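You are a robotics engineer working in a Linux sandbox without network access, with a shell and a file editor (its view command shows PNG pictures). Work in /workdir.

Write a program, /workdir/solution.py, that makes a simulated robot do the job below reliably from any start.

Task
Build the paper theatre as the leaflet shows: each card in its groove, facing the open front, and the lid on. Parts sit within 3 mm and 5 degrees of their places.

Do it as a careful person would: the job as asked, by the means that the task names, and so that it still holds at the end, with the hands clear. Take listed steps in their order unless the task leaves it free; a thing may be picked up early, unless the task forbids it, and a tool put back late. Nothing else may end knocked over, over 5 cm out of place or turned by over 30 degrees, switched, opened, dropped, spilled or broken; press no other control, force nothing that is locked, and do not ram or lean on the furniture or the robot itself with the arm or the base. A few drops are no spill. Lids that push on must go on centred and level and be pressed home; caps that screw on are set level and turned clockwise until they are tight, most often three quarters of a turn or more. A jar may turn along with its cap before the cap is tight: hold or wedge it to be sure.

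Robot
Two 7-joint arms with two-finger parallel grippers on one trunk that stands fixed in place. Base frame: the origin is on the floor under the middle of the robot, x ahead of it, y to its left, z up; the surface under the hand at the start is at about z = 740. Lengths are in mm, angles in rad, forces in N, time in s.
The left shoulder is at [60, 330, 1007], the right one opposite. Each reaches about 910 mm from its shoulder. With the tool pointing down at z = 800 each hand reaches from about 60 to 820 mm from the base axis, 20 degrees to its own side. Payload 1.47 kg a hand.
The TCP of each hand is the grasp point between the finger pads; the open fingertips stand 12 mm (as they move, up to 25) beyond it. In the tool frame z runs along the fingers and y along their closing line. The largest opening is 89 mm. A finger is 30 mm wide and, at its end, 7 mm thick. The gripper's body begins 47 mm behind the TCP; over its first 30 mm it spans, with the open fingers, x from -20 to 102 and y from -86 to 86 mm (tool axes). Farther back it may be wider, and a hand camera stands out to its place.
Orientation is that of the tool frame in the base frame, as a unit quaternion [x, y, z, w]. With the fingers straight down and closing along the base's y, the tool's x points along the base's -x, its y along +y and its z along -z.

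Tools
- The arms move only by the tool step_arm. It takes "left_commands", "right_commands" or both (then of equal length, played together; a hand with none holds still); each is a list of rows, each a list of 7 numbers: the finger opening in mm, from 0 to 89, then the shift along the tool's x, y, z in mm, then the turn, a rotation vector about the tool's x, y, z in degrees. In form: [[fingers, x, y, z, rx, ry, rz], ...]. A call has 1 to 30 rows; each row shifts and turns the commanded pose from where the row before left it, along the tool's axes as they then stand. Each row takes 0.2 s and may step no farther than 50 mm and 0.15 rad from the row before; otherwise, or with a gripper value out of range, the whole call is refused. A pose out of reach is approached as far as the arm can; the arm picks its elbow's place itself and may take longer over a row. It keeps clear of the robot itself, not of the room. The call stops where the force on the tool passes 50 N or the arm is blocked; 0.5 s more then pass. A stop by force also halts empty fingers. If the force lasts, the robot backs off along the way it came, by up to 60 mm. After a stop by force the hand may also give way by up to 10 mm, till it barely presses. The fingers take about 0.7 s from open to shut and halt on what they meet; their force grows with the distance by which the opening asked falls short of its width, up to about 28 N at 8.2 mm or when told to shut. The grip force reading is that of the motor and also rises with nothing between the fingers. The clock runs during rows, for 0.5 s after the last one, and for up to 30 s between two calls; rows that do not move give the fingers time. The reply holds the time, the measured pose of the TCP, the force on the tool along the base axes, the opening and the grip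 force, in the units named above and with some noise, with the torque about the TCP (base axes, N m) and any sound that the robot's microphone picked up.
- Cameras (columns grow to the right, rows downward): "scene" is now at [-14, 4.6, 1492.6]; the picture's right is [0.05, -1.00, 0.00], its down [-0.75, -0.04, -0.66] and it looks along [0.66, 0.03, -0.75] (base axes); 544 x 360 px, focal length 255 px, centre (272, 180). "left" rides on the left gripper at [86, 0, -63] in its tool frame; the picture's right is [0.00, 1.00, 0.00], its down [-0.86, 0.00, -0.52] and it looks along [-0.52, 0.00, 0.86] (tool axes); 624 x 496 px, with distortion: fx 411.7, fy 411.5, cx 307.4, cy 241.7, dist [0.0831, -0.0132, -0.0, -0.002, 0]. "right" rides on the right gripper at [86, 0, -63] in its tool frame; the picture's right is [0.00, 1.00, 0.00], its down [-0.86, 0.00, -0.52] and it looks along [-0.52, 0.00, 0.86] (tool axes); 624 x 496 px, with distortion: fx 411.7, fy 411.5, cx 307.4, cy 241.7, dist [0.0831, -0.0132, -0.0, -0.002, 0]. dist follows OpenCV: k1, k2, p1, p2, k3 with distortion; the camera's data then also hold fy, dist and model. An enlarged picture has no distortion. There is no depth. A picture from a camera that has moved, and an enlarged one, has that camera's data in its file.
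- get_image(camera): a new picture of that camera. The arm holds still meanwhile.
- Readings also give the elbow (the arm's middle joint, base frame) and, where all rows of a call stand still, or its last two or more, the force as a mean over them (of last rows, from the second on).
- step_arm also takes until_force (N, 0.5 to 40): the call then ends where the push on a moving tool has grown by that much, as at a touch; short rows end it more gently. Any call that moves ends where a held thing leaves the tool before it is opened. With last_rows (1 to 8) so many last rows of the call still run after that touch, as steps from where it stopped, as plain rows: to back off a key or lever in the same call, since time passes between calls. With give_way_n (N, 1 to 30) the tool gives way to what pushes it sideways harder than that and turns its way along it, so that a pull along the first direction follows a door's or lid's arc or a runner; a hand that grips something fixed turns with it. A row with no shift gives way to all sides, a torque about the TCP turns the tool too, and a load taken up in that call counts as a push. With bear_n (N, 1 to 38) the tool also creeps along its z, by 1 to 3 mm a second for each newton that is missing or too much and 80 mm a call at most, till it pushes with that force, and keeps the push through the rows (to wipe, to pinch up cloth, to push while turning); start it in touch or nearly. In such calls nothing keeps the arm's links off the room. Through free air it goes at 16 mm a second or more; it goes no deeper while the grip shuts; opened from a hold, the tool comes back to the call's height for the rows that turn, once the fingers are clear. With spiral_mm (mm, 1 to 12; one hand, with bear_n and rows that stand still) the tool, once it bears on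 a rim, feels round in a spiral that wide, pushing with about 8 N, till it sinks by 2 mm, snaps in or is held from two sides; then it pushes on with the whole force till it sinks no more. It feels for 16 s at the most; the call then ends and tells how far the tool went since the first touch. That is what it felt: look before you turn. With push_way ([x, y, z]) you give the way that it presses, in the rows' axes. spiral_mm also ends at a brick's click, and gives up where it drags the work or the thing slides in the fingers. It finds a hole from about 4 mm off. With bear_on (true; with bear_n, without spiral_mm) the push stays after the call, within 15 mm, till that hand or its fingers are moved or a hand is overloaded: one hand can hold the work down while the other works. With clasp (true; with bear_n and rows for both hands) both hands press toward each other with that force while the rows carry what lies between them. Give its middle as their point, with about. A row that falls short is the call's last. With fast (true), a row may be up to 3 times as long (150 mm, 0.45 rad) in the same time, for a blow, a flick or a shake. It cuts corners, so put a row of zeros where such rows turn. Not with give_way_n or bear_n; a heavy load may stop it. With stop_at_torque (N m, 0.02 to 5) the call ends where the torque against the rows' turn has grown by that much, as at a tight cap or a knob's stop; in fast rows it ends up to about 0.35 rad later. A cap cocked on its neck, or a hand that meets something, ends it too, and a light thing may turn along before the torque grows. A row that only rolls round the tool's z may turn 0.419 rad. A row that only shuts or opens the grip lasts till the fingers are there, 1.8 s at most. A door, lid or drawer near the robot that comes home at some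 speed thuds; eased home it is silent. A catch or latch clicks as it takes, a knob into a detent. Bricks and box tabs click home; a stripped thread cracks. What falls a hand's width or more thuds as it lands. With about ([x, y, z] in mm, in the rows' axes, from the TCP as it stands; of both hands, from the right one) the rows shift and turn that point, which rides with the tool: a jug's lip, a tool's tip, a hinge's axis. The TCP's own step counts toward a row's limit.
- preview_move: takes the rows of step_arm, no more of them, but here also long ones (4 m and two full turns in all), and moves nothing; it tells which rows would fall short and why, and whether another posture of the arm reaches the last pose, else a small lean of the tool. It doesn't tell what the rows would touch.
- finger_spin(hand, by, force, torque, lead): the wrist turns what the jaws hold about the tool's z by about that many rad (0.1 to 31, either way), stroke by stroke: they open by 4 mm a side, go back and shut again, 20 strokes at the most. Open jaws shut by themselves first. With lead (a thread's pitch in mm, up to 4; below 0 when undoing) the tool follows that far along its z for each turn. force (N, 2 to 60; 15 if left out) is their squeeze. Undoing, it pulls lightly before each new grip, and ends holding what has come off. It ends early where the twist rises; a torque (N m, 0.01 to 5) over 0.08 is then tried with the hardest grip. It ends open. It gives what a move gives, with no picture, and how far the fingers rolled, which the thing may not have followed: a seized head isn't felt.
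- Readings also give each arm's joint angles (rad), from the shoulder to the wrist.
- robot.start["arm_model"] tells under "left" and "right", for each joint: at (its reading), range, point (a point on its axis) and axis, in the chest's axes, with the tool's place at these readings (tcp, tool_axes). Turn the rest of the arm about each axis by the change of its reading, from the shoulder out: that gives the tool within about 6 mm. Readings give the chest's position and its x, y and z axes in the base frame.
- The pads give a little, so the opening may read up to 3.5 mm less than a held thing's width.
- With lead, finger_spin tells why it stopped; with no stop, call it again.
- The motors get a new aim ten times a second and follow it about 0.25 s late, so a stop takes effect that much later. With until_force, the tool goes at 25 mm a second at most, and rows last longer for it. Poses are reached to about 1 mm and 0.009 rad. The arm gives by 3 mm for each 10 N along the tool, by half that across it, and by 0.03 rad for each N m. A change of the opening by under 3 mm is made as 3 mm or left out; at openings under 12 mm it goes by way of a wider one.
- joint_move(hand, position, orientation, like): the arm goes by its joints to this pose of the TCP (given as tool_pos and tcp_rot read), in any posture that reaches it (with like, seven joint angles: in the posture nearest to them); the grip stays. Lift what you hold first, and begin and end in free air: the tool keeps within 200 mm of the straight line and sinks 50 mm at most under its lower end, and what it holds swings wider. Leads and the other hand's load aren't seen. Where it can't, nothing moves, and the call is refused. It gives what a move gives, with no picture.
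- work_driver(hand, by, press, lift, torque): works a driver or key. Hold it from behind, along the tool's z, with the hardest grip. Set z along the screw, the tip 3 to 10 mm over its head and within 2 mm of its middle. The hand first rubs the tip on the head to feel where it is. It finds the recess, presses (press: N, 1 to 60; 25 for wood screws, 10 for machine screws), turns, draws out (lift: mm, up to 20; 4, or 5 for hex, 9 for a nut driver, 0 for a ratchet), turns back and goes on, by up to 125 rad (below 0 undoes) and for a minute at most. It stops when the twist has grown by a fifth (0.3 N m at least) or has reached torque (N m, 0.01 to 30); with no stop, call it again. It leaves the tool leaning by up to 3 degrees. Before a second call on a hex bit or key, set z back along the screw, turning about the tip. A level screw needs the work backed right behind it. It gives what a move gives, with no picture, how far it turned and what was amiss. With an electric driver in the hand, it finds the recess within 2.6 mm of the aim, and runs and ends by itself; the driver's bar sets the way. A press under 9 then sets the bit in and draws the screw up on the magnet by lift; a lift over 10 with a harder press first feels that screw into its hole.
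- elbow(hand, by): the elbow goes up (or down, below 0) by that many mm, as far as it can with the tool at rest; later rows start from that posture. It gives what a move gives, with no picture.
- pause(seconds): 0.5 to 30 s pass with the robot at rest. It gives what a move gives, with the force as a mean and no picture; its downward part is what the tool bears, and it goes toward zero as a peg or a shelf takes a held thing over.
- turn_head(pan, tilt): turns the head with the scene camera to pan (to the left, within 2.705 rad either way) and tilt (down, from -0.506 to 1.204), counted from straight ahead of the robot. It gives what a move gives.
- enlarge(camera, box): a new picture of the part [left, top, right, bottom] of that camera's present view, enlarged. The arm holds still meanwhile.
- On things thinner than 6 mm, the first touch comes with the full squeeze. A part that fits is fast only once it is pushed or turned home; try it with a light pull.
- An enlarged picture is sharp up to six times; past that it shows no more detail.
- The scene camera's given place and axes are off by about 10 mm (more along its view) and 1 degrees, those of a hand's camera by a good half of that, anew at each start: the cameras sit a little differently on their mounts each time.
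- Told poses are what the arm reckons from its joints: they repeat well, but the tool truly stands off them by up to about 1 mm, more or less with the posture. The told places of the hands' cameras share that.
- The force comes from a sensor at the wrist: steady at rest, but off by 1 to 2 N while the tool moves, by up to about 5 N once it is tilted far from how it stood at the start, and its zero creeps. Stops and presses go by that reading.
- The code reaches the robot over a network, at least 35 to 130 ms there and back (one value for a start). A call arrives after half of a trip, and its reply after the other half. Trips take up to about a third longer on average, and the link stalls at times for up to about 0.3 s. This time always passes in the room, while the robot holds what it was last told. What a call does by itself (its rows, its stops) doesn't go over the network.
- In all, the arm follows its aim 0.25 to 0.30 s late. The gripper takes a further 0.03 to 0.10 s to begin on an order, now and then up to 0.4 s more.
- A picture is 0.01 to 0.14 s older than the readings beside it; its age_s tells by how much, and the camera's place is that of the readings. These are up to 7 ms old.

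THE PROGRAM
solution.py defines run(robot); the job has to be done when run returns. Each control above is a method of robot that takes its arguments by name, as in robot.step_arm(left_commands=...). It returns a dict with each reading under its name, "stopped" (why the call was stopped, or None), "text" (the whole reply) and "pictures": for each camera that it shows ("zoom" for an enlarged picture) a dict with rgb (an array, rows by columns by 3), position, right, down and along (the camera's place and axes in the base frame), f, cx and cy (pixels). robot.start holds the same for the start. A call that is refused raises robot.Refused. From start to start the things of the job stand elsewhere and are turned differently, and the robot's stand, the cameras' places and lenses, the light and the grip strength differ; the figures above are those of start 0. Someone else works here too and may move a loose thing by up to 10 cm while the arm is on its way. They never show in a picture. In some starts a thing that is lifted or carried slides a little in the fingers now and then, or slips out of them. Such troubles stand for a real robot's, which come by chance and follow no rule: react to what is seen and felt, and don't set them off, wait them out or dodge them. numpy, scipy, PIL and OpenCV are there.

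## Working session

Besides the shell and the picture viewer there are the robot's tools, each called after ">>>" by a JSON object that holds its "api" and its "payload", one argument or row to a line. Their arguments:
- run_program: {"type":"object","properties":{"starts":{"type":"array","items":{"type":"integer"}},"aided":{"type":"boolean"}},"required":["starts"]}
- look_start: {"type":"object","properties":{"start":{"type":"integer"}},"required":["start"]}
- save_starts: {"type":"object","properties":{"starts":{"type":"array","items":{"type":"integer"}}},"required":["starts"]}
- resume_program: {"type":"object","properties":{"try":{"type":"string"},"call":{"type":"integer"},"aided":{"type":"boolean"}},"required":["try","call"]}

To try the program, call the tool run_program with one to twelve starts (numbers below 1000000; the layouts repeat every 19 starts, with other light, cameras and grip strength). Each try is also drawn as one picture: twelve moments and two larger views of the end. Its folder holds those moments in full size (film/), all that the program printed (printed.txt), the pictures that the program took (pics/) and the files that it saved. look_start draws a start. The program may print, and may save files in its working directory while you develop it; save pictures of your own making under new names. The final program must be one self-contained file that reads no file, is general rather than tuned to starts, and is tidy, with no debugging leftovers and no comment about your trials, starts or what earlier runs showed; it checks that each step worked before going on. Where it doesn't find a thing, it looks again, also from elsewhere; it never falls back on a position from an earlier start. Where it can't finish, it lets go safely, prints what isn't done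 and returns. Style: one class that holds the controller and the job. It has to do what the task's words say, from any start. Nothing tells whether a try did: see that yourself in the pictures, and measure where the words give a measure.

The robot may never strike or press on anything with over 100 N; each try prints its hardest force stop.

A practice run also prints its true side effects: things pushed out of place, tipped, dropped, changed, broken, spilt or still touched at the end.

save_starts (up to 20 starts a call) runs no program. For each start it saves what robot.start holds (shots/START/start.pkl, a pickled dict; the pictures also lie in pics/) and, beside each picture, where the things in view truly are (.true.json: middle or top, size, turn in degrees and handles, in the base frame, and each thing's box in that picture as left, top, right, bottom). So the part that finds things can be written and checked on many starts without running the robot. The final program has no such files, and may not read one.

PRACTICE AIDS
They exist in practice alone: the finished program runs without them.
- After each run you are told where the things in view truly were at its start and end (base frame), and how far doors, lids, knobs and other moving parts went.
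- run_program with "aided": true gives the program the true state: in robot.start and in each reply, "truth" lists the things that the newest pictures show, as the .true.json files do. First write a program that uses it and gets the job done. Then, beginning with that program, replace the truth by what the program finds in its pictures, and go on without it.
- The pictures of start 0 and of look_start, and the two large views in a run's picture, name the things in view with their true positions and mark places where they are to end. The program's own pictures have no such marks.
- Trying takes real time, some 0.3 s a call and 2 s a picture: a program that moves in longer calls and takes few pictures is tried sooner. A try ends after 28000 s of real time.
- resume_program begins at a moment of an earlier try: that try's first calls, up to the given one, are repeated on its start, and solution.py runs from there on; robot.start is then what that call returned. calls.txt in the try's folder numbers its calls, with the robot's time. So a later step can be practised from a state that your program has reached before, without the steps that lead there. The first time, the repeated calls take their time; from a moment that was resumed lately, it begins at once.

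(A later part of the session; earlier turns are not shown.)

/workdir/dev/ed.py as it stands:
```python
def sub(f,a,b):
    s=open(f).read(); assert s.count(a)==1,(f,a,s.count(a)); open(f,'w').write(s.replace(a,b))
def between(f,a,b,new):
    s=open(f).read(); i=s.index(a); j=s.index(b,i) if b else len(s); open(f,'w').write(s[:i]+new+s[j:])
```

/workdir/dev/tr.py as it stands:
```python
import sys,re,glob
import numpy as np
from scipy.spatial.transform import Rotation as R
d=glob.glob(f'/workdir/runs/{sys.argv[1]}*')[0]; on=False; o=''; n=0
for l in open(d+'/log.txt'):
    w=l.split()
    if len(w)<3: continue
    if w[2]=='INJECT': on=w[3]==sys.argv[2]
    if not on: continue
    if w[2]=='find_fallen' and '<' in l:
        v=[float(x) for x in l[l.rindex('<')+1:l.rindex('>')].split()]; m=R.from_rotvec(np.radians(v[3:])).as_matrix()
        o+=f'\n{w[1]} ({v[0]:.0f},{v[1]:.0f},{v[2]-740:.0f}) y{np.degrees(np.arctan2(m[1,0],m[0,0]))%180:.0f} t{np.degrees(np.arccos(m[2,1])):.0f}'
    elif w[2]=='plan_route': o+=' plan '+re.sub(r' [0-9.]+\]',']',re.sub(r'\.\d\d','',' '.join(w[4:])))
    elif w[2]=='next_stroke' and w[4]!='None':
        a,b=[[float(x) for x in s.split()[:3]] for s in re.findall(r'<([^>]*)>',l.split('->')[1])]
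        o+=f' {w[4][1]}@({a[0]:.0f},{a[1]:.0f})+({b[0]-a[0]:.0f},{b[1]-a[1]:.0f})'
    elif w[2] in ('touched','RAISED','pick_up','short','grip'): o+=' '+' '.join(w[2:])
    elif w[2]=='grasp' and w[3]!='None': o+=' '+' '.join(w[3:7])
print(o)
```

>>> {"api": "run_program", "payload": {
  "starts": [343,344,345,346,347,348,349,350,351,352,353,354],
  "aided": true
}}

```text
start 343: the program ran to its end; ended at 1042 s after 477 calls; force stops 0; side effects: none; picture: runs/079_start343/film.png
truly, at the start (base frame, mm): theatre case middle [598.0, 101.0, 791.0], turned -139.0 degrees; sky card middle [670.0, -292.0, 791.0], turned -90.0 degrees; mountain card middle [576.0, 284.0, 791.0], turned -84.0 degrees; pine card middle [642.0, 431.0, 791.0], turned -84.0 degrees; cottage card middle [575.0, -296.0, 791.0], turned -90.0 degrees; orchard card middle [488.0, 416.0, 791.0], turned -84.0 degrees; fence card middle [621.0, -157.0, 791.0], turned -90.0 degrees; arch card middle [734.0, 300.0, 791.0], turned -84.0 degrees; theatre lid middle [478.0, -165.0, 763.0], turned -90.0 degrees; paper theatre parts board middle [557.0, -221.0, 749.0], turned -90.0 degrees; paper theatre parts board middle [611.0, 358.0, 749.0], turned -84.0 degrees
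truly, at the end (base frame, mm): theatre case middle [449.0, 31.0, 791.0], turned -91.0 degrees; cottage card middle [446.0, 31.0, 797.0], turned -91.0 degrees; orchard card middle [430.0, 31.0, 797.0], turned -91.0 degrees; fence card middle [416.0, 32.0, 797.0], turned -91.0 degrees; arch card middle [401.0, 31.0, 797.0], turned -91.0 degrees; theatre lid middle [449.0, 31.0, 852.0], turned -91.0 degrees; paper theatre parts board middle [610.0, 358.0, 749.0], turned -84.0 degrees; paper theatre parts board middle [557.0, -221.0, 749.0], turned -90.0 degrees
Trying again, as the sky slipped out of the fingers.
Trying again, as the fence slipped out of the fingers.
Trying again, as the arch slipped out of the fingers.
The theatre is built.

start 344: the program ran to its end; ended at 2400 s after 1158 calls; force stops 0; side effects: theatre mountain is still touched; picture: runs/079_start344/film.png
truly, at the start (base frame, mm): theatre case middle [648.0, 136.0, 791.0], turned -84.0 degrees; sky card middle [747.0, -169.0, 791.0], turned -81.0 degrees; mountain card middle [609.0, 393.0, 791.0], turned -83.0 degrees; pine card middle [672.0, 542.0, 791.0], turned -83.0 degrees; cottage card middle [654.0, -188.0, 791.0], turned -81.0 degrees; orchard card middle [519.0, 523.0, 791.0], turned -83.0 degrees; fence card middle [678.0, -43.0, 791.0], turned -81.0 degrees; arch card middle [766.0, 412.0, 791.0], turned -83.0 degrees; theatre lid middle [550.0, -83.0, 763.0], turned -173.0 degrees; paper theatre parts board middle [624.0, -117.0, 749.0], turned -81.0 degrees
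truly, at the end (base frame, mm): theatre case middle [399.0, 82.0, 791.0], turned -90.0 degrees; sky card middle [441.0, 83.0, 797.0], turned -89.0 degrees; mountain card middle [295.0, 357.0, 741.0], turned 156.0 degrees; pine card middle [675.0, 547.0, 791.0], turned -85.0 degrees; cottage card middle [655.0, -188.0, 791.0], turned -82.0 degrees; orchard card middle [521.0, 533.0, 791.0], turned -85.0 degrees; fence card middle [679.0, -43.0, 791.0], turned -82.0 degrees; arch card middle [764.0, 414.0, 791.0], turned -85.0 degrees; theatre lid middle [550.0, -83.0, 763.0], turned -174.0 degrees; paper theatre parts board middle [641.0, 474.0, 749.0], turned -85.0 degrees
Trying again, as the mountain slipped out of the fingers.
Trying again, as the mountain card slipped out of the fingers.
Given up, as time cap. Not in place: mountain, pine, cottage, orchard, fence, arch, lid.
LookupError: time cap

start 345: the program ran to its end; ended at 831 s after 391 calls; force stops 0; side effects: none; picture: runs/079_start345/film.png
truly, at the start (base frame, mm): theatre case middle [615.0, 77.0, 791.0], turned -67.0 degrees; sky card middle [676.0, -263.0, 791.0], turned -92.0 degrees; mountain card middle [580.0, 294.0, 791.0], turned -88.0 degrees; pine card middle [654.0, 437.0, 791.0], turned -88.0 degrees; cottage card middle [581.0, -264.0, 791.0], turned -92.0 degrees; orchard card middle [499.0, 431.0, 791.0], turned -88.0 degrees; fence card middle [631.0, -126.0, 791.0], turned -92.0 degrees; arch card middle [738.0, 300.0, 791.0], turned -88.0 degrees; theatre lid middle [487.0, -130.0, 763.0], turned -92.0 degrees; paper theatre parts board middle [618.0, 365.0, 749.0], turned -88.0 degrees; paper theatre parts board middle [565.0, -188.0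, 749.0], turned -92.0 degrees
truly, at the end (base frame, mm): theatre case middle [450.0, 59.0, 791.0], turned -90.0 degrees; sky card middle [492.0, 59.0, 797.0], turned -90.0 degrees; mountain card middle [477.0, 59.0, 797.0], turned -90.0 degrees; pine card middle [462.0, 59.0, 797.0], turned -90.0 degrees; cottage card middle [447.0, 58.0, 797.0], turned -90.0 degrees; orchard card middle [431.0, 59.0, 797.0], turned -90.0 degrees; fence card middle [417.0, 59.0, 797.0], turned -90.0 degrees; arch card middle [402.0, 59.0, 797.0], turned -90.0 degrees; theatre lid middle [450.0, 58.0, 852.0], turned -90.0 degrees; paper theatre parts board middle [618.0, 365.0, 749.0], turned -88.0 degrees; paper theatre parts board middle [565.0, -188.0, 749.0], turned -92.0 degrees
Trying again, as the cottage slipped out of the fingers.
Trying again, as the fence slipped out of the fingers.
Trying again, as the arch slipped out of the fingers.
The theatre is built.

start 346: the program ran to its end; ended at 2390 s after 1120 calls; force stops 0; side effects: none; picture: runs/079_start346/film.png
truly, at the start (base frame, mm): theatre case middle [640.0, 72.0, 791.0], turned 116.0 degrees; sky card middle [693.0, -284.0, 791.0], turned -97.0 degrees; mountain card middle [571.0, 312.0, 791.0], turned -92.0 degrees; pine card middle [657.0, 449.0, 791.0], turned -92.0 degrees; cottage card middle [598.0, -277.0, 791.0], turned -97.0 degrees; orchard card middle [502.0, 456.0, 791.0], turned -92.0 degrees; fence card middle [660.0, -144.0, 791.0], turned -97.0 degrees; arch card middle [729.0, 306.0, 791.0], turned -92.0 degrees; theatre lid middle [516.0, -136.0, 763.0], turned -97.0 degrees; paper theatre parts board middle [589.0, -200.0, 749.0], turned -97.0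 degrees; paper theatre parts board middle [616.0, 381.0, 749.0], turned -92.0 degrees
truly, at the end (base frame, mm): theatre case middle [441.0, 52.0, 791.0], turned -91.0 degrees; cottage card middle [438.0, 52.0, 797.0], turned -91.0 degrees; orchard card middle [423.0, 53.0, 797.0], turned -91.0 degrees; fence card middle [408.0, 53.0, 797.0], turned -90.0 degrees; arch card middle [393.0, 53.0, 797.0], turned -91.0 degrees; theatre lid middle [441.0, 53.0, 852.0], turned -91.0 degrees; paper theatre parts board middle [616.0, 381.0, 749.0], turned -92.0 degrees; paper theatre parts board middle [589.0, -200.0, 749.0], turned -97.0 degrees
Trying again, as the sky slipped out of the fingers.
Trying again, as the orchard slipped out of the fingers.
Trying again, as the arch slipped out of the fingers.
The theatre is built.

start 347: the program ran to its end; ended at 2404 s after 1103 calls; force stops 0; side effects: none; picture: runs/079_start347/film.png
truly, at the start (base frame, mm): theatre case middle [712.0, 101.0, 791.0], turned 119.0 degrees; sky card middle [825.0, -277.0, 791.0], turned -83.0 degrees; mountain card middle [660.0, 319.0, 791.0], turned -93.0 degrees; pine card middle [747.0, 455.0, 791.0], turned -93.0 degrees; cottage card middle [732.0, -294.0, 791.0], turned -83.0 degrees; orchard card middle [592.0, 463.0, 791.0], turned -93.0 degrees; fence card middle [758.0, -150.0, 791.0], turned -83.0 degrees; arch card middle [818.0, 311.0, 791.0], turned -93.0 degrees; theatre lid middle [617.0, -178.0, 763.0], turned -83.0 degrees
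truly, at the end (base frame, mm): theatre case middle [450.0, 30.0, 791.0], turned -90.0 degrees; sky card middle [492.0, 30.0, 797.0], turned -90.0 degrees; mountain card middle [477.0, 30.0, 797.0], turned -90.0 degrees; pine card middle [462.0, 30.0, 797.0], turned -90.0 degrees; cottage card middle [447.0, 31.0, 797.0], turned -90.0 degrees; orchard card middle [432.0, 30.0, 797.0], turned -90.0 degrees; fence card middle [759.0, -150.0, 791.0], turned -82.0 degrees; arch card middle [818.0, 311.0, 791.0], turned -93.0 degrees; theatre lid middle [574.0, -167.0, 762.0], turned -81.0 degrees; paper theatre parts board middle [703.0, -223.0, 749.0], turned -82.0 degrees; paper theatre parts board middle [705.0, 387.0, 749.0], turned -93.0 degrees; paper theatre leaflet middle [1000.0, 129.0, 873.0], turned -90.0 degrees
Trying again, as the cottage slipped out of the fingers.
Trying again, as the right arm fell short of its aim.
Trying again, as the orchard slipped out of the fingers.
Given up, as time cap. Not in place: fence, arch, lid.
LookupError: time cap

start 348: the program ran to its end; ended at 2404 s after 988 calls; force stops 0; side effects: none; picture: runs/079_start348/film.png
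truly, at the start (base frame, mm): theatre case middle [608.0, 122.0, 791.0], turned 88.0 degrees; sky card middle [705.0, -291.0, 791.0], turned -90.0 degrees; mountain card middle [563.0, 312.0, 791.0], turned -90.0 degrees; pine card middle [642.0, 453.0, 791.0], turned -90.0 degrees; cottage card middle [610.0, -296.0, 791.0], turned -90.0 degrees; orchard card middle [487.0, 452.0, 791.0], turned -90.0 degrees; fence card middle [656.0, -156.0, 791.0], turned -90.0 degrees; arch card middle [721.0, 313.0, 791.0], turned -90.0 degrees; theatre lid middle [512.0, -166.0, 763.0], turned -90.0 degrees; paper theatre parts board middle [592.0, -221.0, 749.0], turned -90.0 degrees
truly, at the end (base frame, mm): theatre case middle [450.0, 29.0, 791.0], turned -90.0 degrees; sky card middle [560.0, -201.0, 755.0], turned -113.0 degrees; mountain card middle [563.0, 312.0, 791.0], turned -90.0 degrees; pine card middle [642.0, 453.0, 791.0], turned -90.0 degrees; cottage card middle [612.0, -296.0, 791.0], turned -90.0 degrees; orchard card middle [487.0, 452.0, 791.0], turned -90.0 degrees; fence card middle [657.0, -156.0, 791.0], turned -90.0 degrees; arch card middle [721.0, 313.0, 791.0], turned -90.0 degrees; theatre lid middle [490.0, -174.0, 763.0], turned -113.0 degrees; paper theatre parts board middle [592.0, -221.0, 749.0], turned -90.0 degrees; paper theatre parts board middle [604.0, 382.0, 749.0], turned -90.0 degrees
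Trying again, as the sky slipped out of the fingers.
Given up, as time cap. Not in place: sky, mountain, pine, cottage, orchard, fence, arch, lid.
LookupError: time cap

start 349: the program ran to its end; ended at 2314 s after 995 calls; force stops 0; side effects: none; picture: runs/079_start349/film.png
truly, at the start (base frame, mm): theatre case middle [649.0, 110.0, 791.0], turned -41.0 degrees; sky card middle [712.0, -306.0, 791.0], turned -101.0 degrees; mountain card middle [615.0, 307.0, 791.0], turned -91.0 degrees; pine card middle [698.0, 445.0, 791.0], turned -91.0 degrees; cottage card middle [618.0, -293.0, 791.0], turned -101.0 degrees; orchard card middle [543.0, 448.0, 791.0], turned -91.0 degrees; fence card middle [690.0, -164.0, 791.0], turned -101.0 degrees; arch card middle [773.0, 303.0, 791.0], turned -91.0 degrees; theatre lid middle [547.0, -146.0, 763.0], turned -101.0 degrees
truly, at the end (base frame, mm): theatre case middle [451.0, 29.0, 791.0], turned -90.0 degrees; sky card middle [492.0, 29.0, 797.0], turned -90.0 degrees; mountain card middle [478.0, 30.0, 797.0], turned -90.0 degrees; pine card middle [462.0, 29.0, 797.0], turned -90.0 degrees; cottage card middle [448.0, 29.0, 797.0], turned -90.0 degrees; orchard card middle [433.0, 29.0, 797.0], turned -90.0 degrees; fence card middle [417.0, 29.0, 797.0], turned -90.0 degrees; arch card middle [693.0, 290.0, 747.0], turned -93.0 degrees; theatre lid middle [547.0, -146.0, 763.0], turned -101.0 degrees; paper theatre parts board middle [658.0, 376.0, 749.0], turned -91.0 degrees; paper theatre parts board middle [615.0, -215.0, 749.0], turned -101.0 degrees
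Trying again, as the sky slipped out of the fingers.
Trying again, as the orchard slipped out of the fingers.
Trying again, as the arch slipped out of the fingers.
Given up, as the arch card could not be taken up. Not in place: arch, lid.

start 350: the program ran to its end; ended at 674 s after 327 calls; force stops 0; side effects: none; picture: runs/079_start350/film.png
truly, at the start (base frame, mm): theatre case middle [589.0, 114.0, 791.0], turned -29.0 degrees; sky card middle [700.0, -297.0, 791.0], turned -97.0 degrees; mountain card middle [560.0, 286.0, 791.0], turned -88.0 degrees; pine card middle [634.0, 429.0, 791.0], turned -88.0 degrees; cottage card middle [605.0, -289.0, 791.0], turned -97.0 degrees; orchard card middle [480.0, 423.0, 791.0], turned -88.0 degrees; fence card middle [668.0, -156.0, 791.0], turned -97.0 degrees; arch card middle [718.0, 292.0, 791.0], turned -88.0 degrees; theatre lid middle [524.0, -148.0, 763.0], turned -97.0 degrees; paper theatre parts board middle [596.0, -213.0, 749.0], turned -97.0 degrees
truly, at the end (base frame, mm): theatre case middle [450.0, 40.0, 791.0], turned -89.0 degrees; sky card middle [492.0, 40.0, 797.0], turned -89.0 degrees; mountain card middle [477.0, 40.0, 797.0], turned -89.0 degrees; pine card middle [461.0, 40.0, 797.0], turned -89.0 degrees; cottage card middle [447.0, 40.0, 797.0], turned -89.0 degrees; orchard card middle [432.0, 40.0, 797.0], turned -89.0 degrees; fence card middle [416.0, 40.0, 797.0], turned -89.0 degrees; arch card middle [402.0, 39.0, 797.0], turned -89.0 degrees; theatre lid middle [450.0, 40.0, 852.0], turned -89.0 degrees; paper theatre parts board middle [599.0, 358.0, 749.0], turned -88.0 degrees; paper theatre parts board middle [596.0, -213.0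, 749.0], turned -97.0 degrees
Trying again, as the sky slipped out of the fingers.
Trying again, as the mountain slipped out of the fingers.
Trying again, as the pine slipped out of the fingers.
The theatre is built.

start 351: the program ran to its end; ended at 791 s after 353 calls; force stops 0; side effects: none; picture: runs/079_start351/film.png
truly, at the start (base frame, mm): theatre case middle [650.0, 60.0, 791.0], turned 3.0 degrees; sky card middle [702.0, -240.0, 791.0], turned -68.0 degrees; mountain card middle [561.0, 268.0, 791.0], turned -80.0 degrees; pine card middle [615.0, 419.0, 791.0], turned -80.0 degrees; cottage card middle [616.0, -280.0, 791.0], turned -68.0 degrees; orchard card middle [463.0, 392.0, 791.0], turned -80.0 degrees; fence card middle [606.0, -133.0, 791.0], turned -68.0 degrees; arch card middle [717.0, 295.0, 791.0], turned -80.0 degrees; theatre lid middle [468.0, -212.0, 763.0], turned -64.0 degrees; paper theatre parts board middle [571.0, -217.0, 749.0], turned -68.0 degrees; paper theatre parts board middle [589.0, 344.0, 749.0], turned -80.0 degrees
truly, at the end (base frame, mm): theatre case middle [450.0, 42.0, 791.0], turned -91.0 degrees; sky card middle [492.0, 41.0, 797.0], turned -91.0 degrees; mountain card middle [477.0, 41.0, 797.0], turned -91.0 degrees; pine card middle [462.0, 41.0, 797.0], turned -91.0 degrees; cottage card middle [447.0, 41.0, 797.0], turned -91.0 degrees; orchard card middle [432.0, 42.0, 797.0], turned -91.0 degrees; fence card middle [417.0, 42.0, 797.0], turned -91.0 degrees; arch card middle [402.0, 42.0, 797.0], turned -92.0 degrees; theatre lid middle [450.0, 42.0, 852.0], turned -91.0 degrees; paper theatre parts board middle [590.0, 344.0, 749.0], turned -80.0 degrees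; paper theatre parts board middle [572.0, -221.0, 749.0], turned -68.0 degrees
Trying again, as the cottage slipped out of the fingers.
Trying again, as the fence slipped out of the fingers.
Trying again, as the arch slipped out of the fingers.
The theatre is built.

start 352: the program ran to its end; ended at 2405 s after 1105 calls; force stops 0; side effects: none; picture: runs/079_start352/film.png
truly, at the start (base frame, mm): theatre case middle [688.0, 86.0, 791.0], turned 98.0 degrees; sky card middle [729.0, -320.0, 791.0], turned -93.0 degrees; mountain card middle [607.0, 260.0, 791.0], turned -88.0 degrees; pine card middle [682.0, 402.0, 791.0], turned -88.0 degrees; cottage card middle [634.0, -321.0, 791.0], turned -93.0 degrees; orchard card middle [527.0, 397.0, 791.0], turned -88.0 degrees; fence card middle [686.0, -183.0, 791.0], turned -93.0 degrees; arch card middle [765.0, 265.0, 791.0], turned -88.0 degrees; theatre lid middle [522.0, -187.0, 763.0], turned -66.0 degrees; paper theatre parts board middle [646.0, 331.0, 749.0], turned -88.0 degrees; paper theatre parts board middle [619.0, -245.0, 749.0], turned -93.0 degrees
truly, at the end (base frame, mm): theatre case middle [451.0, 30.0, 791.0], turned -91.0 degrees; sky card middle [493.0, 29.0, 797.0], turned -91.0 degrees; mountain card middle [478.0, 30.0, 797.0], turned -91.0 degrees; pine card middle [462.0, 30.0, 797.0], turned -91.0 degrees; cottage card middle [448.0, 30.0, 797.0], turned -91.0 degrees; orchard card middle [273.0, -4.0, 741.0], turned -90.0 degrees; fence card middle [686.0, -183.0, 791.0], turned -93.0 degrees; theatre lid middle [523.0, -187.0, 763.0], turned -66.0 degrees; paper theatre parts board middle [619.0, -245.0, 749.0], turned -93.0 degrees
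truly, parts that move: carton right front ear turns from 90 (shut) to 0 (open) degrees: -0 at the start, -0 to -0 on the way, -0 at the end; carton front wall turns from 90 (shut) to 0 (open) degrees: 0 at the start, 0 to 0 on the way, 0 at the end; carton left front ear turns from 90 (shut) to 0 (open) degrees: -0 at the start, -0 to -0 on the way, -0 at the end
Trying again, as the pine slipped out of the fingers.
Trying again, as the orchard slipped out of the fingers.
Given up, as time cap. Not in place: orchard, fence, arch, lid.
LookupError: time cap

start 353: the program ran to its end; ended at 182 s after 85 calls; force stops 0; side effects: none; picture: runs/079_start353/film.png
truly, at the start (base frame, mm): theatre case middle [579.0, 79.0, 791.0], turned -93.0 degrees; sky card middle [722.0, -256.0, 791.0], turned -90.0 degrees; mountain card middle [561.0, 280.0, 791.0], turned -85.0 degrees; pine card middle [628.0, 426.0, 791.0], turned -85.0 degrees; cottage card middle [627.0, -260.0, 791.0], turned -90.0 degrees; orchard card middle [474.0, 413.0, 791.0], turned -85.0 degrees; fence card middle [672.0, -121.0, 791.0], turned -90.0 degrees; arch card middle [718.0, 294.0, 791.0], turned -85.0 degrees; theatre lid middle [529.0, -130.0, 763.0], turned -90.0 degrees; paper theatre parts board middle [608.0, -185.0, 749.0], turned -90.0 degrees
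truly, at the end (base frame, mm): theatre case middle [450.0, 50.0, 791.0], turned -90.0 degrees; sky card middle [562.0, 50.0, 741.0], turned -90.0 degrees; mountain card middle [561.0, 280.0, 791.0], turned -85.0 degrees; pine card middle [628.0, 426.0, 791.0], turned -85.0 degrees; cottage card middle [626.0, -260.0, 791.0], turned -90.0 degrees; orchard card middle [474.0, 413.0, 791.0], turned -85.0 degrees; fence card middle [672.0, -121.0, 791.0], turned -90.0 degrees; arch card middle [718.0, 294.0, 791.0], turned -85.0 degrees; theatre lid middle [528.0, -130.0, 763.0], turned -90.0 degrees; paper theatre parts board middle [596.0, 353.0, 749.0], turned -85.0 degrees; paper theatre parts board middle [608.0, -185.0, 749.0], turned -90.0 degrees
Trying again, as the sky slipped out of the fingers.
Given up, as the sky card could not be taken up. Not in place: sky, mountain, pine, cottage, orchard, fence, arch, lid.

start 354: the program ran to its end; ended at 2404 s after 1113 calls; force stops 0; side effects: none; picture: runs/079_start354/film.png
truly, at the start (base frame, mm): theatre case middle [606.0, 139.0, 791.0], turned -87.0 degrees; sky card middle [708.0, -189.0, 791.0], turned -89.0 degrees; mountain card middle [571.0, 417.0, 791.0], turned -93.0 degrees; pine card middle [658.0, 553.0, 791.0], turned -93.0 degrees; cottage card middle [613.0, -196.0, 791.0], turned -89.0 degrees; orchard card middle [503.0, 560.0, 791.0], turned -93.0 degrees; fence card middle [655.0, -55.0, 791.0], turned -89.0 degrees; arch card middle [729.0, 409.0, 791.0], turned -93.0 degrees; theatre lid middle [509.0, -51.0, 763.0], turned -104.0 degrees; paper theatre parts board middle [593.0, -121.0, 749.0], turned -89.0 degrees
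truly, at the end (base frame, mm): theatre case middle [420.0, 113.0, 791.0], turned -91.0 degrees; sky card middle [462.0, 113.0, 797.0], turned -91.0 degrees; mountain card middle [447.0, 112.0, 797.0], turned -91.0 degrees; pine card middle [432.0, 113.0, 797.0], turned -90.0 degrees; cottage card middle [417.0, 113.0, 797.0], turned -91.0 degrees; orchard card middle [402.0, 113.0, 797.0], turned -91.0 degrees; fence card middle [387.0, 113.0, 797.0], turned -90.0 degrees; arch card middle [391.0, 379.0, 744.0], turned -50.0 degrees; theatre lid middle [509.0, -51.0, 763.0], turned -104.0 degrees; paper theatre parts board middle [615.0, 486.0, 749.0], turned -93.0 degrees
Trying again, as the pine slipped out of the fingers.
Trying again, as the fence slipped out of the fingers.
Trying again, as the arch slipped out of the fingers.
Given up, as time cap. Not in place: arch, lid.
LookupError: time cap
```

```bash
cd /workdir/dev; python3 - <<'E'
from ed import *
sub('tr.py',"""o+=f' {w[4][1]}@(""","""o+=f' {w[4][1]}{"D" if w[5]=="0.00" else "P"}@(""")
E
./sm.sh 079
```

```text
079_start343:
  #60 sky 8/13: (539,-110,18) rd10s+ H H seated.
  #205 fence 4/10: (536,-113,15) plan2 D plan1 D plan1 D plan1 D plan1 D plan1 D plan1 D plan1 D ld10s+ H H seated.
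  #453 arch 14/14: on:1.00
079_start344:
  #79 mountain 6/13: (501,276,4) plan4 D D plan3 D plan4 D plan4 D D D D D plan4 D plan4 D plan4 D plan4 D D plan4 D D plan3 D D D D D D D D D D D D D D D D D ld14s+ [#727 the mountain card slipped out of the fingers] plan4 D D D D D D plan3 D D D D D plan3 D D D D D D D D D D D LookupError: time cap
079_start345:
  #114 cottage 9/12: (519,-148,18) rd10s- (505,-138,18) plan1 D rd10s+ H H seated.
  #258 fence 8/11: (447,-4,104) rd14s+ H seated.
  #318 arch 11/14: (430,104,104) ld14s+ H seated. on:1.00
079_start346:
  #61 sky 4/13: (655,-233,50) rd20.0p+ seated.
  #173 orchard 5/14: (437,374,5) plan4 D D D D plan4 D plan4 D plan4 D D plan5 D D D plan4 D D D plan5 D plan4 D D D D D D D D plan2 D D D D plan2 D D D D D plan2 D D plan2 D D plan2 D D D plan2 D D D D D D ld10s+ seated.
  #1035 arch 3/14: (674,306,13) plan1 D ld10s+ H seated. on:1.00
079_start347:
  #115 cottage 7/14: (608,-140,19) rd14s- (614,-145,19) rd14s- (627,-167,19) plan1 D plan1 D rd14s- (604,-184,19) plan1 D rd14s- (591,-168,20) rd10s- (587,-165,20) D plan1 d? D plan1 D rd10s- (605,-186,20) plan1 D plan1 D rd14s- (602,-172,20) D plan1 D rd10s [#434 the right arm fell short of its aim] rd10s+ H seated.
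  #496 orchard 11/15: (436,167,0) plan4 D D D plan4 D D D D D D plan2 D D D D D plan2 D D D D D D D D D D D D D D D plan2 D ld10s+ H H seated. LookupError: time cap
079_start348:
  #59 sky 6/13: (582,-164,16) plan1 D plan0 rd7s- (585,-169,15) plan0 ld7s- (585,-169,15) plan0 plan0 plan1 D plan0 ld7s- (586,-160,16) plan0 plan0 plan2 D plan0 ld7s- (586,-160,15) plan0 plan0 plan1 D ld10s- (581,-149,15) plan0 ld5s- (578,-151,15) plan0 ld7s- (576,-163,15) plan0 ld7s- (576,-163,15) plan0 ld3s- (575,-164,15) plan0 ld5s- (567,-179,15) plan2 D plan0 ld7s- (568,-179,15) plan0 plan0 plan1 D plan0 ld7s- (574,-166,15) plan0 ld5s- (574,-166,15) plan0 ld3s- (572,-170,15) plan0 plan0 plan1 D plan0 ld7s- (576,-163,15) plan0 ld5s- (576,-163,15) plan0 ld3s- (569,-176,15) plan0 ld5s- (568,-176,15) plan0 plan0 plan1 D plan1 D plan0 ld7s- (579,-153,15) plan0 ld5s- (577,-157,15) plan0 ld5s- (570,-171,15) plan0 ld5s- (570,-171,15) plan0 plan0 plan1 D plan0 rd5s- (560,-195,15) plan1 D plan0 rd5s- (557,-199,16) plan0 ld7s- (557,-199,15) plan0 plan0 plan1 D plan0 rd5s- (559,-204,15) plan0 rd3s- (560,-200,15) plan2 d? plan0 ld7s- LookupError: time cap
079_start349:
  #58 sky 7/13: (590,-163,26) rd14s+ H H seated.
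  #184 orchard 9/14: (429,212,1) plan4 D D D D D D D plan3 D D D D D D D D D D D D D D D D D D D D D plan2 D D D D D ld14s+ seated.
  #848 arch 4/15: (687,266,7) plan0 ld5s- (689,270,7) plan0 ld5s- (689,275,7) plan0 plan0 plan0 ld5s- (690,280,8) plan0 ld5s- (691,286,8) plan0 ld3s- (691,290,7) plan0 plan0 plan0 plan0
079_start350:
  #58 sky 7/13: (583,-124,18) ld10s+ H seated.
  #122 mountain 2/10: (514,286,13) ld10s+ H seated.
  #182 pine 4/14: (570,382,13) ld10s+ H seated. on:1.00
079_start351:
  #113 cottage 10/12: (443,-71,52) rd20.0p+ H H seated.
  #205 fence 3/10: (564,-152,14) rd10s+ H seated.
  #265 arch 13/14: (431,51,117) ld20.0p+ seated. on:1.00
079_start352:
  #97 pine 13/14: (478,35,117) ld20.0p+ seated.
  #165 orchard 6/13: (449,273,0) plan4 D D D D D D D plan3 D D D D D D D plan3 D D D D D D D D D D plan3 D D D D D D plan2 D D plan2 D D D D D D D D D D ld14s- (280,-18,-1) d? plan1 D D D rd14s- (275,-11,1) D ld14s LookupError: time cap
079_start353:
  #60 sky 12/13: (561,50,0) plan0 plan0
079_start354:
  #120 pine 16/16:
  #170 fence 7/11: (554,92,1) plan6 D D D D D D D D plan5 D D D D D D D D D D D D D D D D D D D D D D plan1 D D D ld10s+ H H seated.
  #809 arch 4/15: (655,386,7) plan6 D D D D plan4 D D D D D D D plan4 D D plan1 D plan4 D D D D D LookupError: time cap
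```

```bash
cd /workdir/dev; python3 tr.py 079_start349 orchard | cut -c1-200; grep -E "dragged|STOP" ../runs/079_start349/log.txt | sed -n 5,40p | cut -c1-220
```

```text
#205 (429,212,1) y90 t0 plan [[384 323] [385 437] [296 474] [265 552]] lP@(446,133)+(-45,116) touched True 0.16 40.00
#233 (426,272,2) y89 t1 lD@(458,215)+(-46,47) touched True -0.95 0.00
#248 (410,291,1) y89 t0 lD@(441,234)+(-29,30) touched True -0.75 0.00
#263 (400,303,1) y88 t0 lP@(415,224)+(-8,27) touched True 0.46 40.00
#279 (400,304,2) y88 t1 lD@(431,247)+(-16,18) touched True -0.46 0.00
#294 (391,316,2) y88 t1 lP@(388,237)+(4,125) touched True 0.26 40.00
#318 (391,318,2) y88 t0 lD@(348,275)+(4,120) touched True -1.91 0.00
#341 (392,321,2) y88 t0 plan [[299 363] [302 459] [265 561]] lP@(455,300)+(-98,43) touched True 0.16 40.00
#356 (339,329,2) y87 t0 lP@(352,250)+(-40,118) touched True 0.56 40.00
#380 (339,332,3) y87 t0 lD@(377,285)+(-40,113) touched True -2.33 0.00
#403 (338,341,2) y85 t0 lP@(349,261)+(-36,119) touched True 0.36 40.00
#418 (338,372,1) y85 t0 lP@(348,292)+(-28,97) touched True 0.76 40.00
#434 (338,372,1) y85 t0 lD@(375,323)+(-28,92) touched True -0.24 0.00
#450 (336,380,1) y84 t0 lP@(345,300)+(-23,86) touched True 0.86 40.00
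#466 (336,380,1) y84 t0 rD@(359,335)+(-24,81) touched True -1.66 0.00
#487 (334,390,2) y83 t0 lP@(342,310)+(-21,80) touched True 0.16 40.00
#503 (334,390,2) y83 t0 rD@(378,341)+(-21,75) touched True -2.21 0.00
#522 (330,403,2) y83 t0 lP@(337,323)+(-15,63) touched True 0.46 40.00
#538 (330,403,2) y83 t0 lD@(365,354)+(-16,58) touched True -1.80 0.00
#554 (329,414,2) y81 t0 lD@(337,356)+(-32,44) touched True -1.55 0.00
#570 (320,432,2) y80 t0 lD@(343,371)+(-21,29) touched True -1.36 0.00
#586 (320,434,2) y81 t0 lP@(324,353)+(-6,34) touched True 0.56 40.00
#610 (320,435,1) y80 t0 lP@(380,406)+(-30,17) touched True 0.56 40.00
#625 (310,439,2) y79 t0 lP@(312,358)+(-4,28) touched True 0.56 40.00
#641 (310,442,2) y79 t0 lD@(332,381)+(-10,15) touched True -1.34 0.00
#657 (306,448,1) y79 t0 lP@(307,368)+(-23,123) touched True 0.36 40.00
#681 (306,450,2) y78 t0 lD@(337,398)+(-21,112) touched True -1.43 0.00
#696 (305,459,1) y78 t0 lP@(305,378)+(-19,111) touched True 0.56 40.00
#712 (307,480,2) y78 t0 plan [[272 503] [264 545]] lD@(328,419)+(-39,60) touched True -1.27 0.00
#728 (301,491,2) y78 t0 lD@(332,438)+(-36,56) touched True -1.39 0.00
#744 (295,501,2) y77 t0 lD@(315,439)+(-29,46) touched True -1.80 0.00
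#760 (288,515,2) y77 t0 lD@(307,453)+(-19,30) touched True -1.45 0.00
#776 (282,525,2) y77 t0 lP@(340,493)+(-20,12) touched True 0.76 40.00
#791 (268,531,2) y77 t0 left o18 d14 b90.0 short -1.32 grip left 0.00 -> 5.60 pick_up -> True grip left 20.00 -> 20.10 grip right 0.00 -> 1.20 grip right 20.00 -> 20.10 grip left 0.00 -> 1.50
   STOP #240 step_arm: stopped in row 11 (left hand): the force on the tool changed by as much as  F [-1.4, 1.4, 5.7] [-0.1, 0.2, 0.1] T [0.07, 0.11, -0.01] [-0.04, -0.01, 0.0] gap 0.0 88.7
519.6 #241 dragged [-1.80 1.00 7.70]
   STOP #252 step_arm: stopped in row 6 (left hand): the force on the tool changed by as much as w F [0.7, -0.2, 0.6] [0.0, 0.0, 0.0] T [0.05, 0.09, -0.01] [-0.01, 0.0, -0.01] gap 0.0 88.7
   STOP #255 step_arm: stopped in row 8 (left hand): the force on the tool changed by as much as w F [-0.6, 0.8, 4.2] [0.1, 0.0, 0.2] T [0.14, 0.07, -0.01] [-0.01, 0.02, -0.01] gap 0.0 88.7
551.0 #256 dragged [-1.20 1.10 7.10]
   STOP #268 step_arm: stopped in row 7 (left hand): the force on the tool changed by as much as w F [0.3, -0.6, 0.6] [-0.2, 0.1, 0.0] T [0.08, 0.04, 0.0] [-0.04, -0.03, -0.01] gap 40.0 88.7
   STOP #271 step_arm: stopped in row 4 (left hand): the force on the tool changed by as much as w F [-0.2, 1.8, 5.1] [-0.2, 0.1, -0.1] T [0.16, 0.16, -0.04] [-0.04, -0.03, -0.01] gap 40.0 88.7
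583.6 #272 dragged [-0.30 1.80 5.20]
   STOP #283 step_arm: stopped in row 6 (left hand): the force on the tool changed by as much as w F [0.1, -0.3, 0.7] [-0.2, -0.1, 0.5] T [0.07, 0.06, 0.0] [0.01, -0.02, -0.01] gap 0.0 88.7
   STOP #286 step_arm: stopped in row 9 (left hand): the force on the tool changed by as much as w F [-1.5, -0.2, 4.6] [0.0, 0.0, 0.2] T [0.05, 0.14, 0.0] [-0.01, 0.0, -0.02] gap 0.0 88.7
614.4 #287 dragged [-2.20 1.20 7.20]
   STOP #299 step_arm: stopped in row 6 (left hand): the force on the tool changed by as much as w F [0.4, -0.7, 0.7] [0.2, 0.1, 0.3] T [0.07, 0.05, 0.0] [-0.03, 0.05, -0.01] gap 40.5 88.7
   STOP #302 step_arm: stopped in row 4 (left hand): the force on the tool changed by as much as w F [0.5, 1.7, 4.3] [0.0, 0.0, 0.3] T [0.14, 0.17, -0.05] [-0.01, 0.02, -0.01] gap 40.5 88.7
646.8 #303 dragged [0.50 1.50 4.60]
   STOP #322 step_arm: stopped in row 7 (left hand): the force on the tool changed by as much as w F [0.4, -0.5, 0.9] [-0.1, -0.1, 0.6] T [0.05, 0.05, -0.01] [0.0, 0.0, -0.02] gap 0.0 88.7
   STOP #325 step_arm: stopped in row 3 (left hand): the force on the tool changed by as much as w F [0.6, 0.8, 3.3] [-0.1, 0.0, 0.4] T [0.13, 0.1, -0.01] [-0.01, 0.0, -0.02] gap 0.0 88.7
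693.0 #326 dragged [0.70 0.60 3.50]
   STOP #345 step_arm: stopped in row 6 (left hand): the force on the tool changed by as much as w F [0.2, -0.6, 0.8] [-0.1, 0.4, 0.4] T [0.09, 0.07, 0.0] [-0.07, 0.0, -0.02] gap 40.5 88.7
   STOP #348 step_arm: stopped in row 23 (left hand): the force on the tool changed by as much as  F [-1.7, -0.4, 5.6] [0.0, 0.1, 0.6] T [0.19, 0.21, 0.01] [-0.03, 0.02, -0.01] gap 40.5 88.7
747.2 #349 dragged [-3.00 -1.00 7.90]
   STOP #361 step_arm: stopped in row 6 (left hand): the force on the tool changed by as much as w F [0.3, 0.1, 0.8] [-0.3, 0.2, 0.4] T [0.08, 0.06, -0.03] [-0.05, -0.03, -0.01] gap 40.5 88.7
   STOP #364 step_arm: stopped in row 4 (left hand): the force on the tool changed by as much as w F [-1.1, 0.0, 4.9] [-0.1, 0.1, 0.2] T [0.12, 0.23, 0.0] [-0.04, -0.01, -0.01] gap 40.8 88.7
781.4 #365 dragged [-1.20 -0.10 5.10]
   STOP #384 step_arm: stopped in row 8 (left hand): the force on the tool changed by as much as w F [0.6, -0.5, 0.7] [0.1, 0.2, 0.2] T [0.06, 0.08, -0.01] [-0.03, 0.04, -0.01] gap 0.0 88.7
   STOP #387 step_arm: stopped in row 5 (left hand): the force on the tool changed by as much as w F [-0.1, 0.5, 4.1] [0.4, -0.1, -0.1] T [0.12, 0.08, 0.02] [0.0, 0.07, -0.02] gap 0.0 88.7
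828.9 #388 dragged [-0.20 1.60 7.20]
   STOP #407 step_arm: stopped in row 6 (left hand): the force on the tool changed by as much as w F [0.4, -0.9, 0.6] [0.1, 0.3, 0.1] T [0.1, 0.08, -0.01] [-0.05, 0.03, -0.01] gap 40.0 88.7
   STOP #410 step_arm: stopped in row 15 (left hand): the force on the tool changed by as much as  F [0.2, 1.6, 5.3] [0.1, 0.2, 0.1] T [0.21, 0.17, -0.05] [-0.04, 0.03, -0.02] gap 40.0 88.7
877.2 #411 dragged [0.00 2.50 7.70]
   STOP #423 step_arm: stopped in row 6 (left hand): the force on the tool changed by as much as w F [0.1, -0.9, 0.8] [0.0, 0.1, 0.2] T [0.1, 0.1, -0.01] [-0.03, 0.02, -0.02] gap 40.0 88.7
   STOP #426 step_arm: stopped in row 3 (left hand): the force on the tool changed by as much as w F [-0.9, 0.6, 3.8] [0.3, -0.2, 0.2] T [0.13, 0.16, -0.01] [0.02, 0.06, -0.02] gap 40.5 88.7
909.3 #427 dragged [0.20 0.10 3.80]
   STOP #439 step_arm: stopped in row 6 (left hand): the force on the tool changed by as much as w F [0.7, -0.7, 0.3] [0.1, 0.1, 0.4] T [0.11, 0.12, -0.02] [-0.02, 0.02, -0.02] gap 0.0 88.7
   STOP #442 step_arm: stopped in row 5 (left hand): the force on the tool changed by as much as w F [-0.2, -0.4, 4.2] [0.1, 0.1, 0.4] T [0.14, 0.08, 0.01] [-0.03, 0.02, -0.03] gap 0.0 88.7
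941.2 #443 dragged [0.50 0.80 4.50]
   STOP #455 step_arm: stopped in row 5 (left hand): the force on the tool changed by as much as w F [0.6, -0.2, 0.5] [-0.1, 0.2, 0.2] T [0.09, 0.1, -0.03] [-0.06, -0.01, -0.02] gap 40.0 88.7
```

```bash
cd /workdir/dev; ls ../runs/079_start349/; sed -n 266,273p ../runs/079_start349/calls.txt | cut -c1-400; cat x25.py; cat ../runs/078*/log.txt | grep -v locate | cut -c1-200 | head -60
```

```text
calls.txt
film
film.png
log.txt
pics
printed.txt
solution.py
views.pkl
266 575.5 s get_image
267 576.9 s step_arm
268 578.8 s step_arm
269 579.9 s pause
270 581.1 s step_arm
271 582.5 s step_arm
272 583.6 s pause
273 586.0 s step_arm
def _run(robot):
    t = resumed(robot, '074_start354', 150); h = 'left'; t.waiting = ['arch']; t.last_seen = np.array([628, 326, 745.])
    card = t.find_fallen('arch'); relief = t.relief('arch')
    for want, length, op, pitch, pre in ((-90, 80, 40, 3, 1.0), (180, 120, 40, 3, 1.0), (158, 100, 40, 3, 0.5), (90, 100, 40, 20, 1.0), (202, 60, 30, 3, 1.0), (-22, 60, 24, 3, 1.0), (-112, 60, 40, 3, 0)):
        yaw = heading(card[:3, 0]); turn = round(wrap(want - yaw) / 22.5) * 22.5; q = round(turn / 90); skew = turn - 90 * q
        back = card @ card_edge((q - 1) % 4); half = CARD[0 if q % 2 == 0 else 2]
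        spot = carry(back, (np.clip(half * np.tan(np.radians(skew)), half - 105 + op / 2 + 8, 105 - half - op / 2 - 8), 0, 5)); spot[2] = height_at(relief, spot)
        way = upright(0, yaw + turn)[:3, 0]; out = back[:3, 2] * (1, 1, 0); out /= norm(out)
        poses = [turned(pointing_down(spot + 15 * out + UP * fingertip(op), heading(out) + r), -np.cross(UP, out) * pitch, spot) for r in (0, 180)]
        p = min(poses, key=lambda p: abs(t.split(h, p)[1]))
        t.opening[h] = float(op); t.travel(h, shifted(p, UP * 10)); t.move(h, shifted(p, UP * -5), step=1.5, until=3)
        off = t.tool(h)[2, 3] - p[2, 3]; p = shifted(p, UP * (off - pre)); t.move(h, p); f0 = t.state['left_wrist_force']
        t.move(h, shifted(p, way * length - 5 * out), step=4); f1 = t.state['left_wrist_force']
        t.move(h, shifted(t.aim[h], out * 2), shifted(t.aim[h], out * 2 + UP * 30), step=5)
        goal = card[:3, 3] + way * length; t.last_seen = goal; card = t.find_fallen('arch')
        print(want, length, op, pitch, pre, 'off %.1f' % off, f0, f1, 'miss', np.round(card[:3, 3] - goal, 1), 'turned %.0f' % ((heading(card[:3, 0]) - yaw + 90) % 180 - 90))
1360.9 #8 search_views -> [0.98 <628.69 326.24 746.14 -66.80 -70.64 64.99>]
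1360.9 #8 refined [0.96 0.20 0.89 1.00] [<1.22 -1.76 0.06 -0.00 0.02 -0.73> <0.92 0.29 0.00 0.00 0.00 -0.33> <2.02 -7.41 0.03 -0.05 0.04 0.04> <1.71 -1.78 0.00 0.01 -0.00 0.12>]
1360.9 #8 find_fallen arch -> <628.69 326.24 746.14 72.17 -68.25 -73.30>
   STOP #10 step_arm: stopped in row 8 (left hand): the force on the tool changed by as much as w F [-0.7, 0.5, 0.5] [-0.2, -0.1, -0.6] T [-0.03, -0.11, 0.01] [0.0, -0.04, 0.07] gap 40.0 30.1
1395.0 #21 search_views -> [0.98 <628.87 282.71 741.41 68.79 -70.35 -69.83>]
1395.0 #21 refined [0.97 1.00 0.69 0.69] [<-0.23 -0.24 0.05 -0.05 0.01 -0.00> <1.10 -0.18 0.10 -0.02 0.04 -0.13> <-2.20 -0.30 -0.00 -0.02 -0.04 -0.01> <-3.90 -0.14 0.01 -0.00 0.01 0.14>]
1395.0 #21 find_fallen arch -> <628.87 282.71 741.41 68.79 -70.35 -69.83>
   STOP #23 step_arm: stopped in row 9 (left hand): the force on the tool changed by as much as w F [-0.5, 0.6, 1.0] [0.1, -0.1, -0.5] T [-0.06, -0.09, 0.0] [0.01, 0.02, 0.08] gap 40.0 30.1
1430.8 #34 search_views -> [0.99 <508.87 283.66 741.26 69.27 -70.02 -69.73>]
1430.8 #34 refined [0.89 0.96 0.76 0.97] [<-0.15 0.58 0.08 0.09 -0.03 0.04> <-0.42 0.32 -0.04 -0.01 0.09 -0.01> <1.74 0.25 -0.26 -0.10 -0.04 0.02> <3.52 -0.01 -0.02 -0.00 -0.00 0.15>]
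1430.8 #34 find_fallen arch -> <508.87 283.66 741.26 69.27 -70.02 -69.73>
   STOP #36 step_arm: stopped in row 9 (left hand): the force on the tool changed by as much as w F [-0.2, 0.3, 0.3] [0.0, -0.2, -0.7] T [-0.04, -0.05, 0.0] [-0.01, 0.01, 0.07] gap 40.3 30.1
1464.5 #46 search_views -> [0.98 <416.75 291.79 741.15 -69.53 -69.09 68.78>]
1464.5 #46 refined [0.92 1.00 0.73 0.80] [<-0.38 0.00 -0.19 -0.02 0.00 0.05> <-0.67 -0.31 -0.00 -0.00 0.00 0.22> <-0.26 1.84 0.05 -0.01 -0.04 -0.07> <-0.89 4.34 0.00 0.00 0.00 -0.42>]
1464.5 #46 find_fallen arch -> <416.75 291.79 741.15 69.25 -69.68 -69.64>
   STOP #49 step_arm: stopped in row 9 (left hand): the force on the tool changed by as much as w F [-1.1, 0.6, 0.9] [0.1, -0.3, -0.6] T [-0.05, -0.17, 0.06] [0.02, 0.04, 0.07] gap 40.0 30.1
1499.2 #59 search_views -> [0.98 <413.97 392.18 741.20 69.42 -69.77 -69.27>]
1499.2 #59 refined [0.93 0.75 0.61 0.40] [<0.21 0.31 0.05 -0.00 -0.02 -0.08> <0.67 0.77 0.00 -0.00 0.00 0.31> <0.17 -0.13 -0.03 0.02 0.03 -0.05> <1.51 -0.01 0.00 0.00 0.00 -0.41>]
1499.2 #59 find_fallen arch -> <413.97 392.18 741.20 69.42 -69.77 -69.27>
   STOP #61 step_arm: stopped in row 9 (left hand): the force on the tool changed by as much as w F [-0.4, 0.6, 0.6] [0.1, -0.1, -0.2] T [-0.1, -0.09, 0.0] [-0.01, 0.04, 0.07] gap 29.4 30.1
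1530.9 #71 search_views -> [0.98 <413.95 392.46 741.27 -69.49 -68.95 69.21>]
1530.9 #71 refined [0.78 0.55 0.71 0.40] [<-0.15 -0.23 -0.02 -0.03 -0.04 -0.01> <-0.40 -0.14 -0.00 0.00 -0.00 -0.04> <-0.57 1.00 0.09 0.02 0.00 0.02> <0.81 -0.01 0.00 0.00 0.00 -0.30>]
1530.9 #71 find_fallen arch -> <413.95 392.46 741.27 68.99 -69.53 -69.41>
   STOP #73 step_arm: stopped in row 8 (left hand): the force on the tool changed by as much as w F [-0.3, 0.5, 0.2] [0.0, -0.2, -0.6] T [-0.07, -0.08, 0.01] [0.0, 0.01, 0.08] gap 24.5 30.1
1562.7 #83 search_views -> [0.99 <460.20 378.39 741.39 68.22 69.48 70.52>]
1562.7 #83 refined [0.96 1.00 0.35 0.75] [<0.45 0.22 0.06 0.02 0.03 0.15> <0.05 -0.16 -0.00 -0.00 0.00 -0.37> <2.14 -8.36 0.02 0.01 -0.01 4.44> <1.25 -0.00 0.00 -0.00 0.00 0.02>]
1562.7 #83 find_fallen arch -> <460.20 378.39 741.39 68.22 69.48 70.52>
1594.6 #95 search_views -> [0.99 <455.85 322.20 740.81 70.02 -68.50 -68.39>]
1594.6 #95 refined [0.93 1.00 0.37 0.81] [<-0.34 -0.27 -0.12 -0.02 -0.01 -0.11> <-0.13 -0.28 -0.00 0.00 -0.00 0.21> <1.74 -3.56 -0.03 0.02 -0.04 4.26> <-0.88 1.27 -0.00 0.00 -0.00 0.09>]
1594.6 #95 find_fallen arch -> <455.85 322.20 740.81 70.02 -68.50 -68.39>
real 111
```

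```bash
cd /workdir/dev; python3 tr.py 079_start352 orchard | tail -9 | cut -c1-260; python3 tr.py 079_start344 mountain | grep -n -B3 -A3 left | cut -c1-260; python3 tr.py 079_start347 cottage | head -22| cut -c1-260; python3 tr.py 079_start343 fence | head -12| cut -c1-260
```

```text
#975 (279,-22,-1) y90 t0 left o24 d14 b120.0 short -1.43 grip left 0.00 -> 13.60 grip left 30.00 -> 30.10 pick_up -> False
#995 (280,-18,-1) y89 t1 rD@(297,38)+(-9,-8) touched True 4.33 0.00
#1008 (277,-20,1) y89 t0 plan [[270 -2]] rP@(294,-98)+(-7,22) touched True 1.76 40.00
#1025 (277,-20,1) y89 t0 rP@(276,-99)+(0,23)
#1034 (280,-18,-1) y89 t0 rD@(320,-63)+(-7,17) touched True 2.54 0.00
#1050 (278,-11,-1) y89 t0 rP@(294,-90)+(-4,16) touched True 1.06 40.00
#1067 (275,-6,1) y89 t0 right o24 d14 b120.0 short -2.00 grip right 0.00 -> 14.40 grip right 30.50 -> 30.40 pick_up -> False
#1087 (275,-11,1) y90 t1 rD@(316,-33)+(-5,11) touched True -0.80 0.00
#1104 (274,-4,1) y90 t0 left o24 d14 b120.0
34-#668 (325,570,-0) y99 t0 lD@(372,532)+(-53,39) touched True 1.13 0.00
35-#684 (318,578,0) y98 t0 lD@(343,525)+(-43,32) touched True 0.46 0.00
36-#700 (310,586,0) y97 t0 lP@(376,575)+(-45,11) touched True 0.86 40.00
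37:#714 (270,585,0) y97 t0 left o18 d14 b90.0 short -1.46 grip left 0.00 -> 5.60 pick_up -> True RAISED read_faces the mountain card slipped out of the fingers
38-#741 (374,238,0) y154 t0 plan [[411 313] [331 403] [268 475] [272 547]] lP@(350,188)+(39,80) touched True 0.71 40.00
39-#761 (376,242,-0) y154 t0 lD@(311,237)+(34,70) touched True 0.45 0.00
40-#777 (379,247,0) y154 t0 lP@(355,197)+(34,69) touched True 0.61 40.00

#128 (608,-140,19) y122 t0 right o24 d14 b120.0 short -2.06 grip right 0.00 -> 14.80 grip right 31.30 -> 30.70 pick_up -> False
#147 (614,-145,19) y119 t0 right o24 d14 b120.0 short -1.82 grip right 0.00 -> 13.50 grip right 27.60 -> 27.60 pick_up -> False
#167 (627,-167,19) y119 t0 plan [[614 -168]] rP@(691,-153)+(-16,-4) touched True -0.57 40.00
#194 (611,-172,18) y120 t0 plan [[600 -178]] rP@(666,-141)+(-15,-8)
#202 (611,-172,19) y120 t0 rP@(657,-124)+(-12,-12) touched True -0.67 40.00
#216 (600,-184,19) y120 t1 right o18 d14 b90.0 short 9.43 pick_up -> False
#230 (604,-184,19) y118 t1 plan [[594 -176]] rP@(656,-245)+(-12,12) touched True -0.17 40.00
#245 (591,-172,19) y118 t0 right o18 d14 b90.0 short 7.60 pick_up -> False
#259 (591,-168,20) y120 t0 right o18 d10 b90.0 short 7.98 pick_up -> False
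#273 (587,-165,20) y124 t0 rD@(596,-105)+(7,-10) touched True -0.39 0.00
#288 (594,-173,19) y125 t0 plan [[596 -184]] rP@(563,-99)+(5,-16) touched False -5.27 40.00
#300 (594,-173,20) y125 t0 rD@(614,-131)+(3,-12) touched True -0.87 0.00
#315 (597,-183,20) y126 t0 plan [[604 -192]] rP@(551,-119)+(10,-14)
#324 (597,-183,20) y126 t0 rD@(564,-207)+(7,-10) touched True -0.41 0.00
#340 (602,-187,20) y126 t0 right o18 d10 b90.0 short 8.49 pick_up -> False
#354 (605,-186,20) y125 t0 plan [[602 -174]] rP@(636,-260)+(-5,16) touched True 0.33 40.00
#369 (599,-171,20) y125 t0 plan [[587 -173]] rP@(662,-149)+(-16,-5) touched True 0.63 40.00
#383 (584,-177,20) y126 t0 right o18 d14 b90.0 short 4.03 grip right 0.00 -> 0.00 grip right 18.00 -> 17.90 pick_up -> False
#402 (602,-172,20) y121 t0 rD@(659,-204)+(-12,-2) touched True -0.83 0.00
#416 (595,-173,20) y120 t0 plan [[593 -160]] rP@(619,-250)+(-4,16) touched True 0.43 40.00
#431 (590,-157,19) y120 t0 right o18 d10 b120.0 RAISED draw_near the right arm fell short of its aim

#218 (536,-113,15) y97 t10 plan [[544 -178] [558 -204]] rD@(574,-86)+(11,-89) touched True 0.28 0.00
#247 (531,-139,16) y100 t10 plan [[519 -141]] rD@(542,-194)+(-12,-2) touched True -0.46 0.00
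#261 (524,-141,17) y99 t8 plan [[512 -142]] rP@(587,-131)+(-17,-3)
#269 (524,-141,16) y99 t8 rP@(582,-151)+(-17,2) touched True 0.16 40.00
#284 (517,-139,17) y98 t8 plan [[504 -140]] rP@(579,-131)+(-17,-2)
#292 (517,-139,17) y98 t9 rP@(582,-150)+(-17,2)
#300 (517,-139,17) y98 t9 rD@(524,-195)+(-12,-2) touched True -1.26 0.00
#314 (509,-139,17) y96 t8 plan [[497 -140]] rP@(572,-133)+(-17,-2)
#322 (509,-139,16) y96 t8 rD@(464,-99)+(-12,-1) touched True -1.35 0.00
#336 (503,-136,16) y100 t8 plan [[492 -142]] rP@(562,-107)+(-15,-7)
#344 (503,-136,16) y100 t8 rD@(535,-85)+(-10,-6) touched True -0.06 0.00
```

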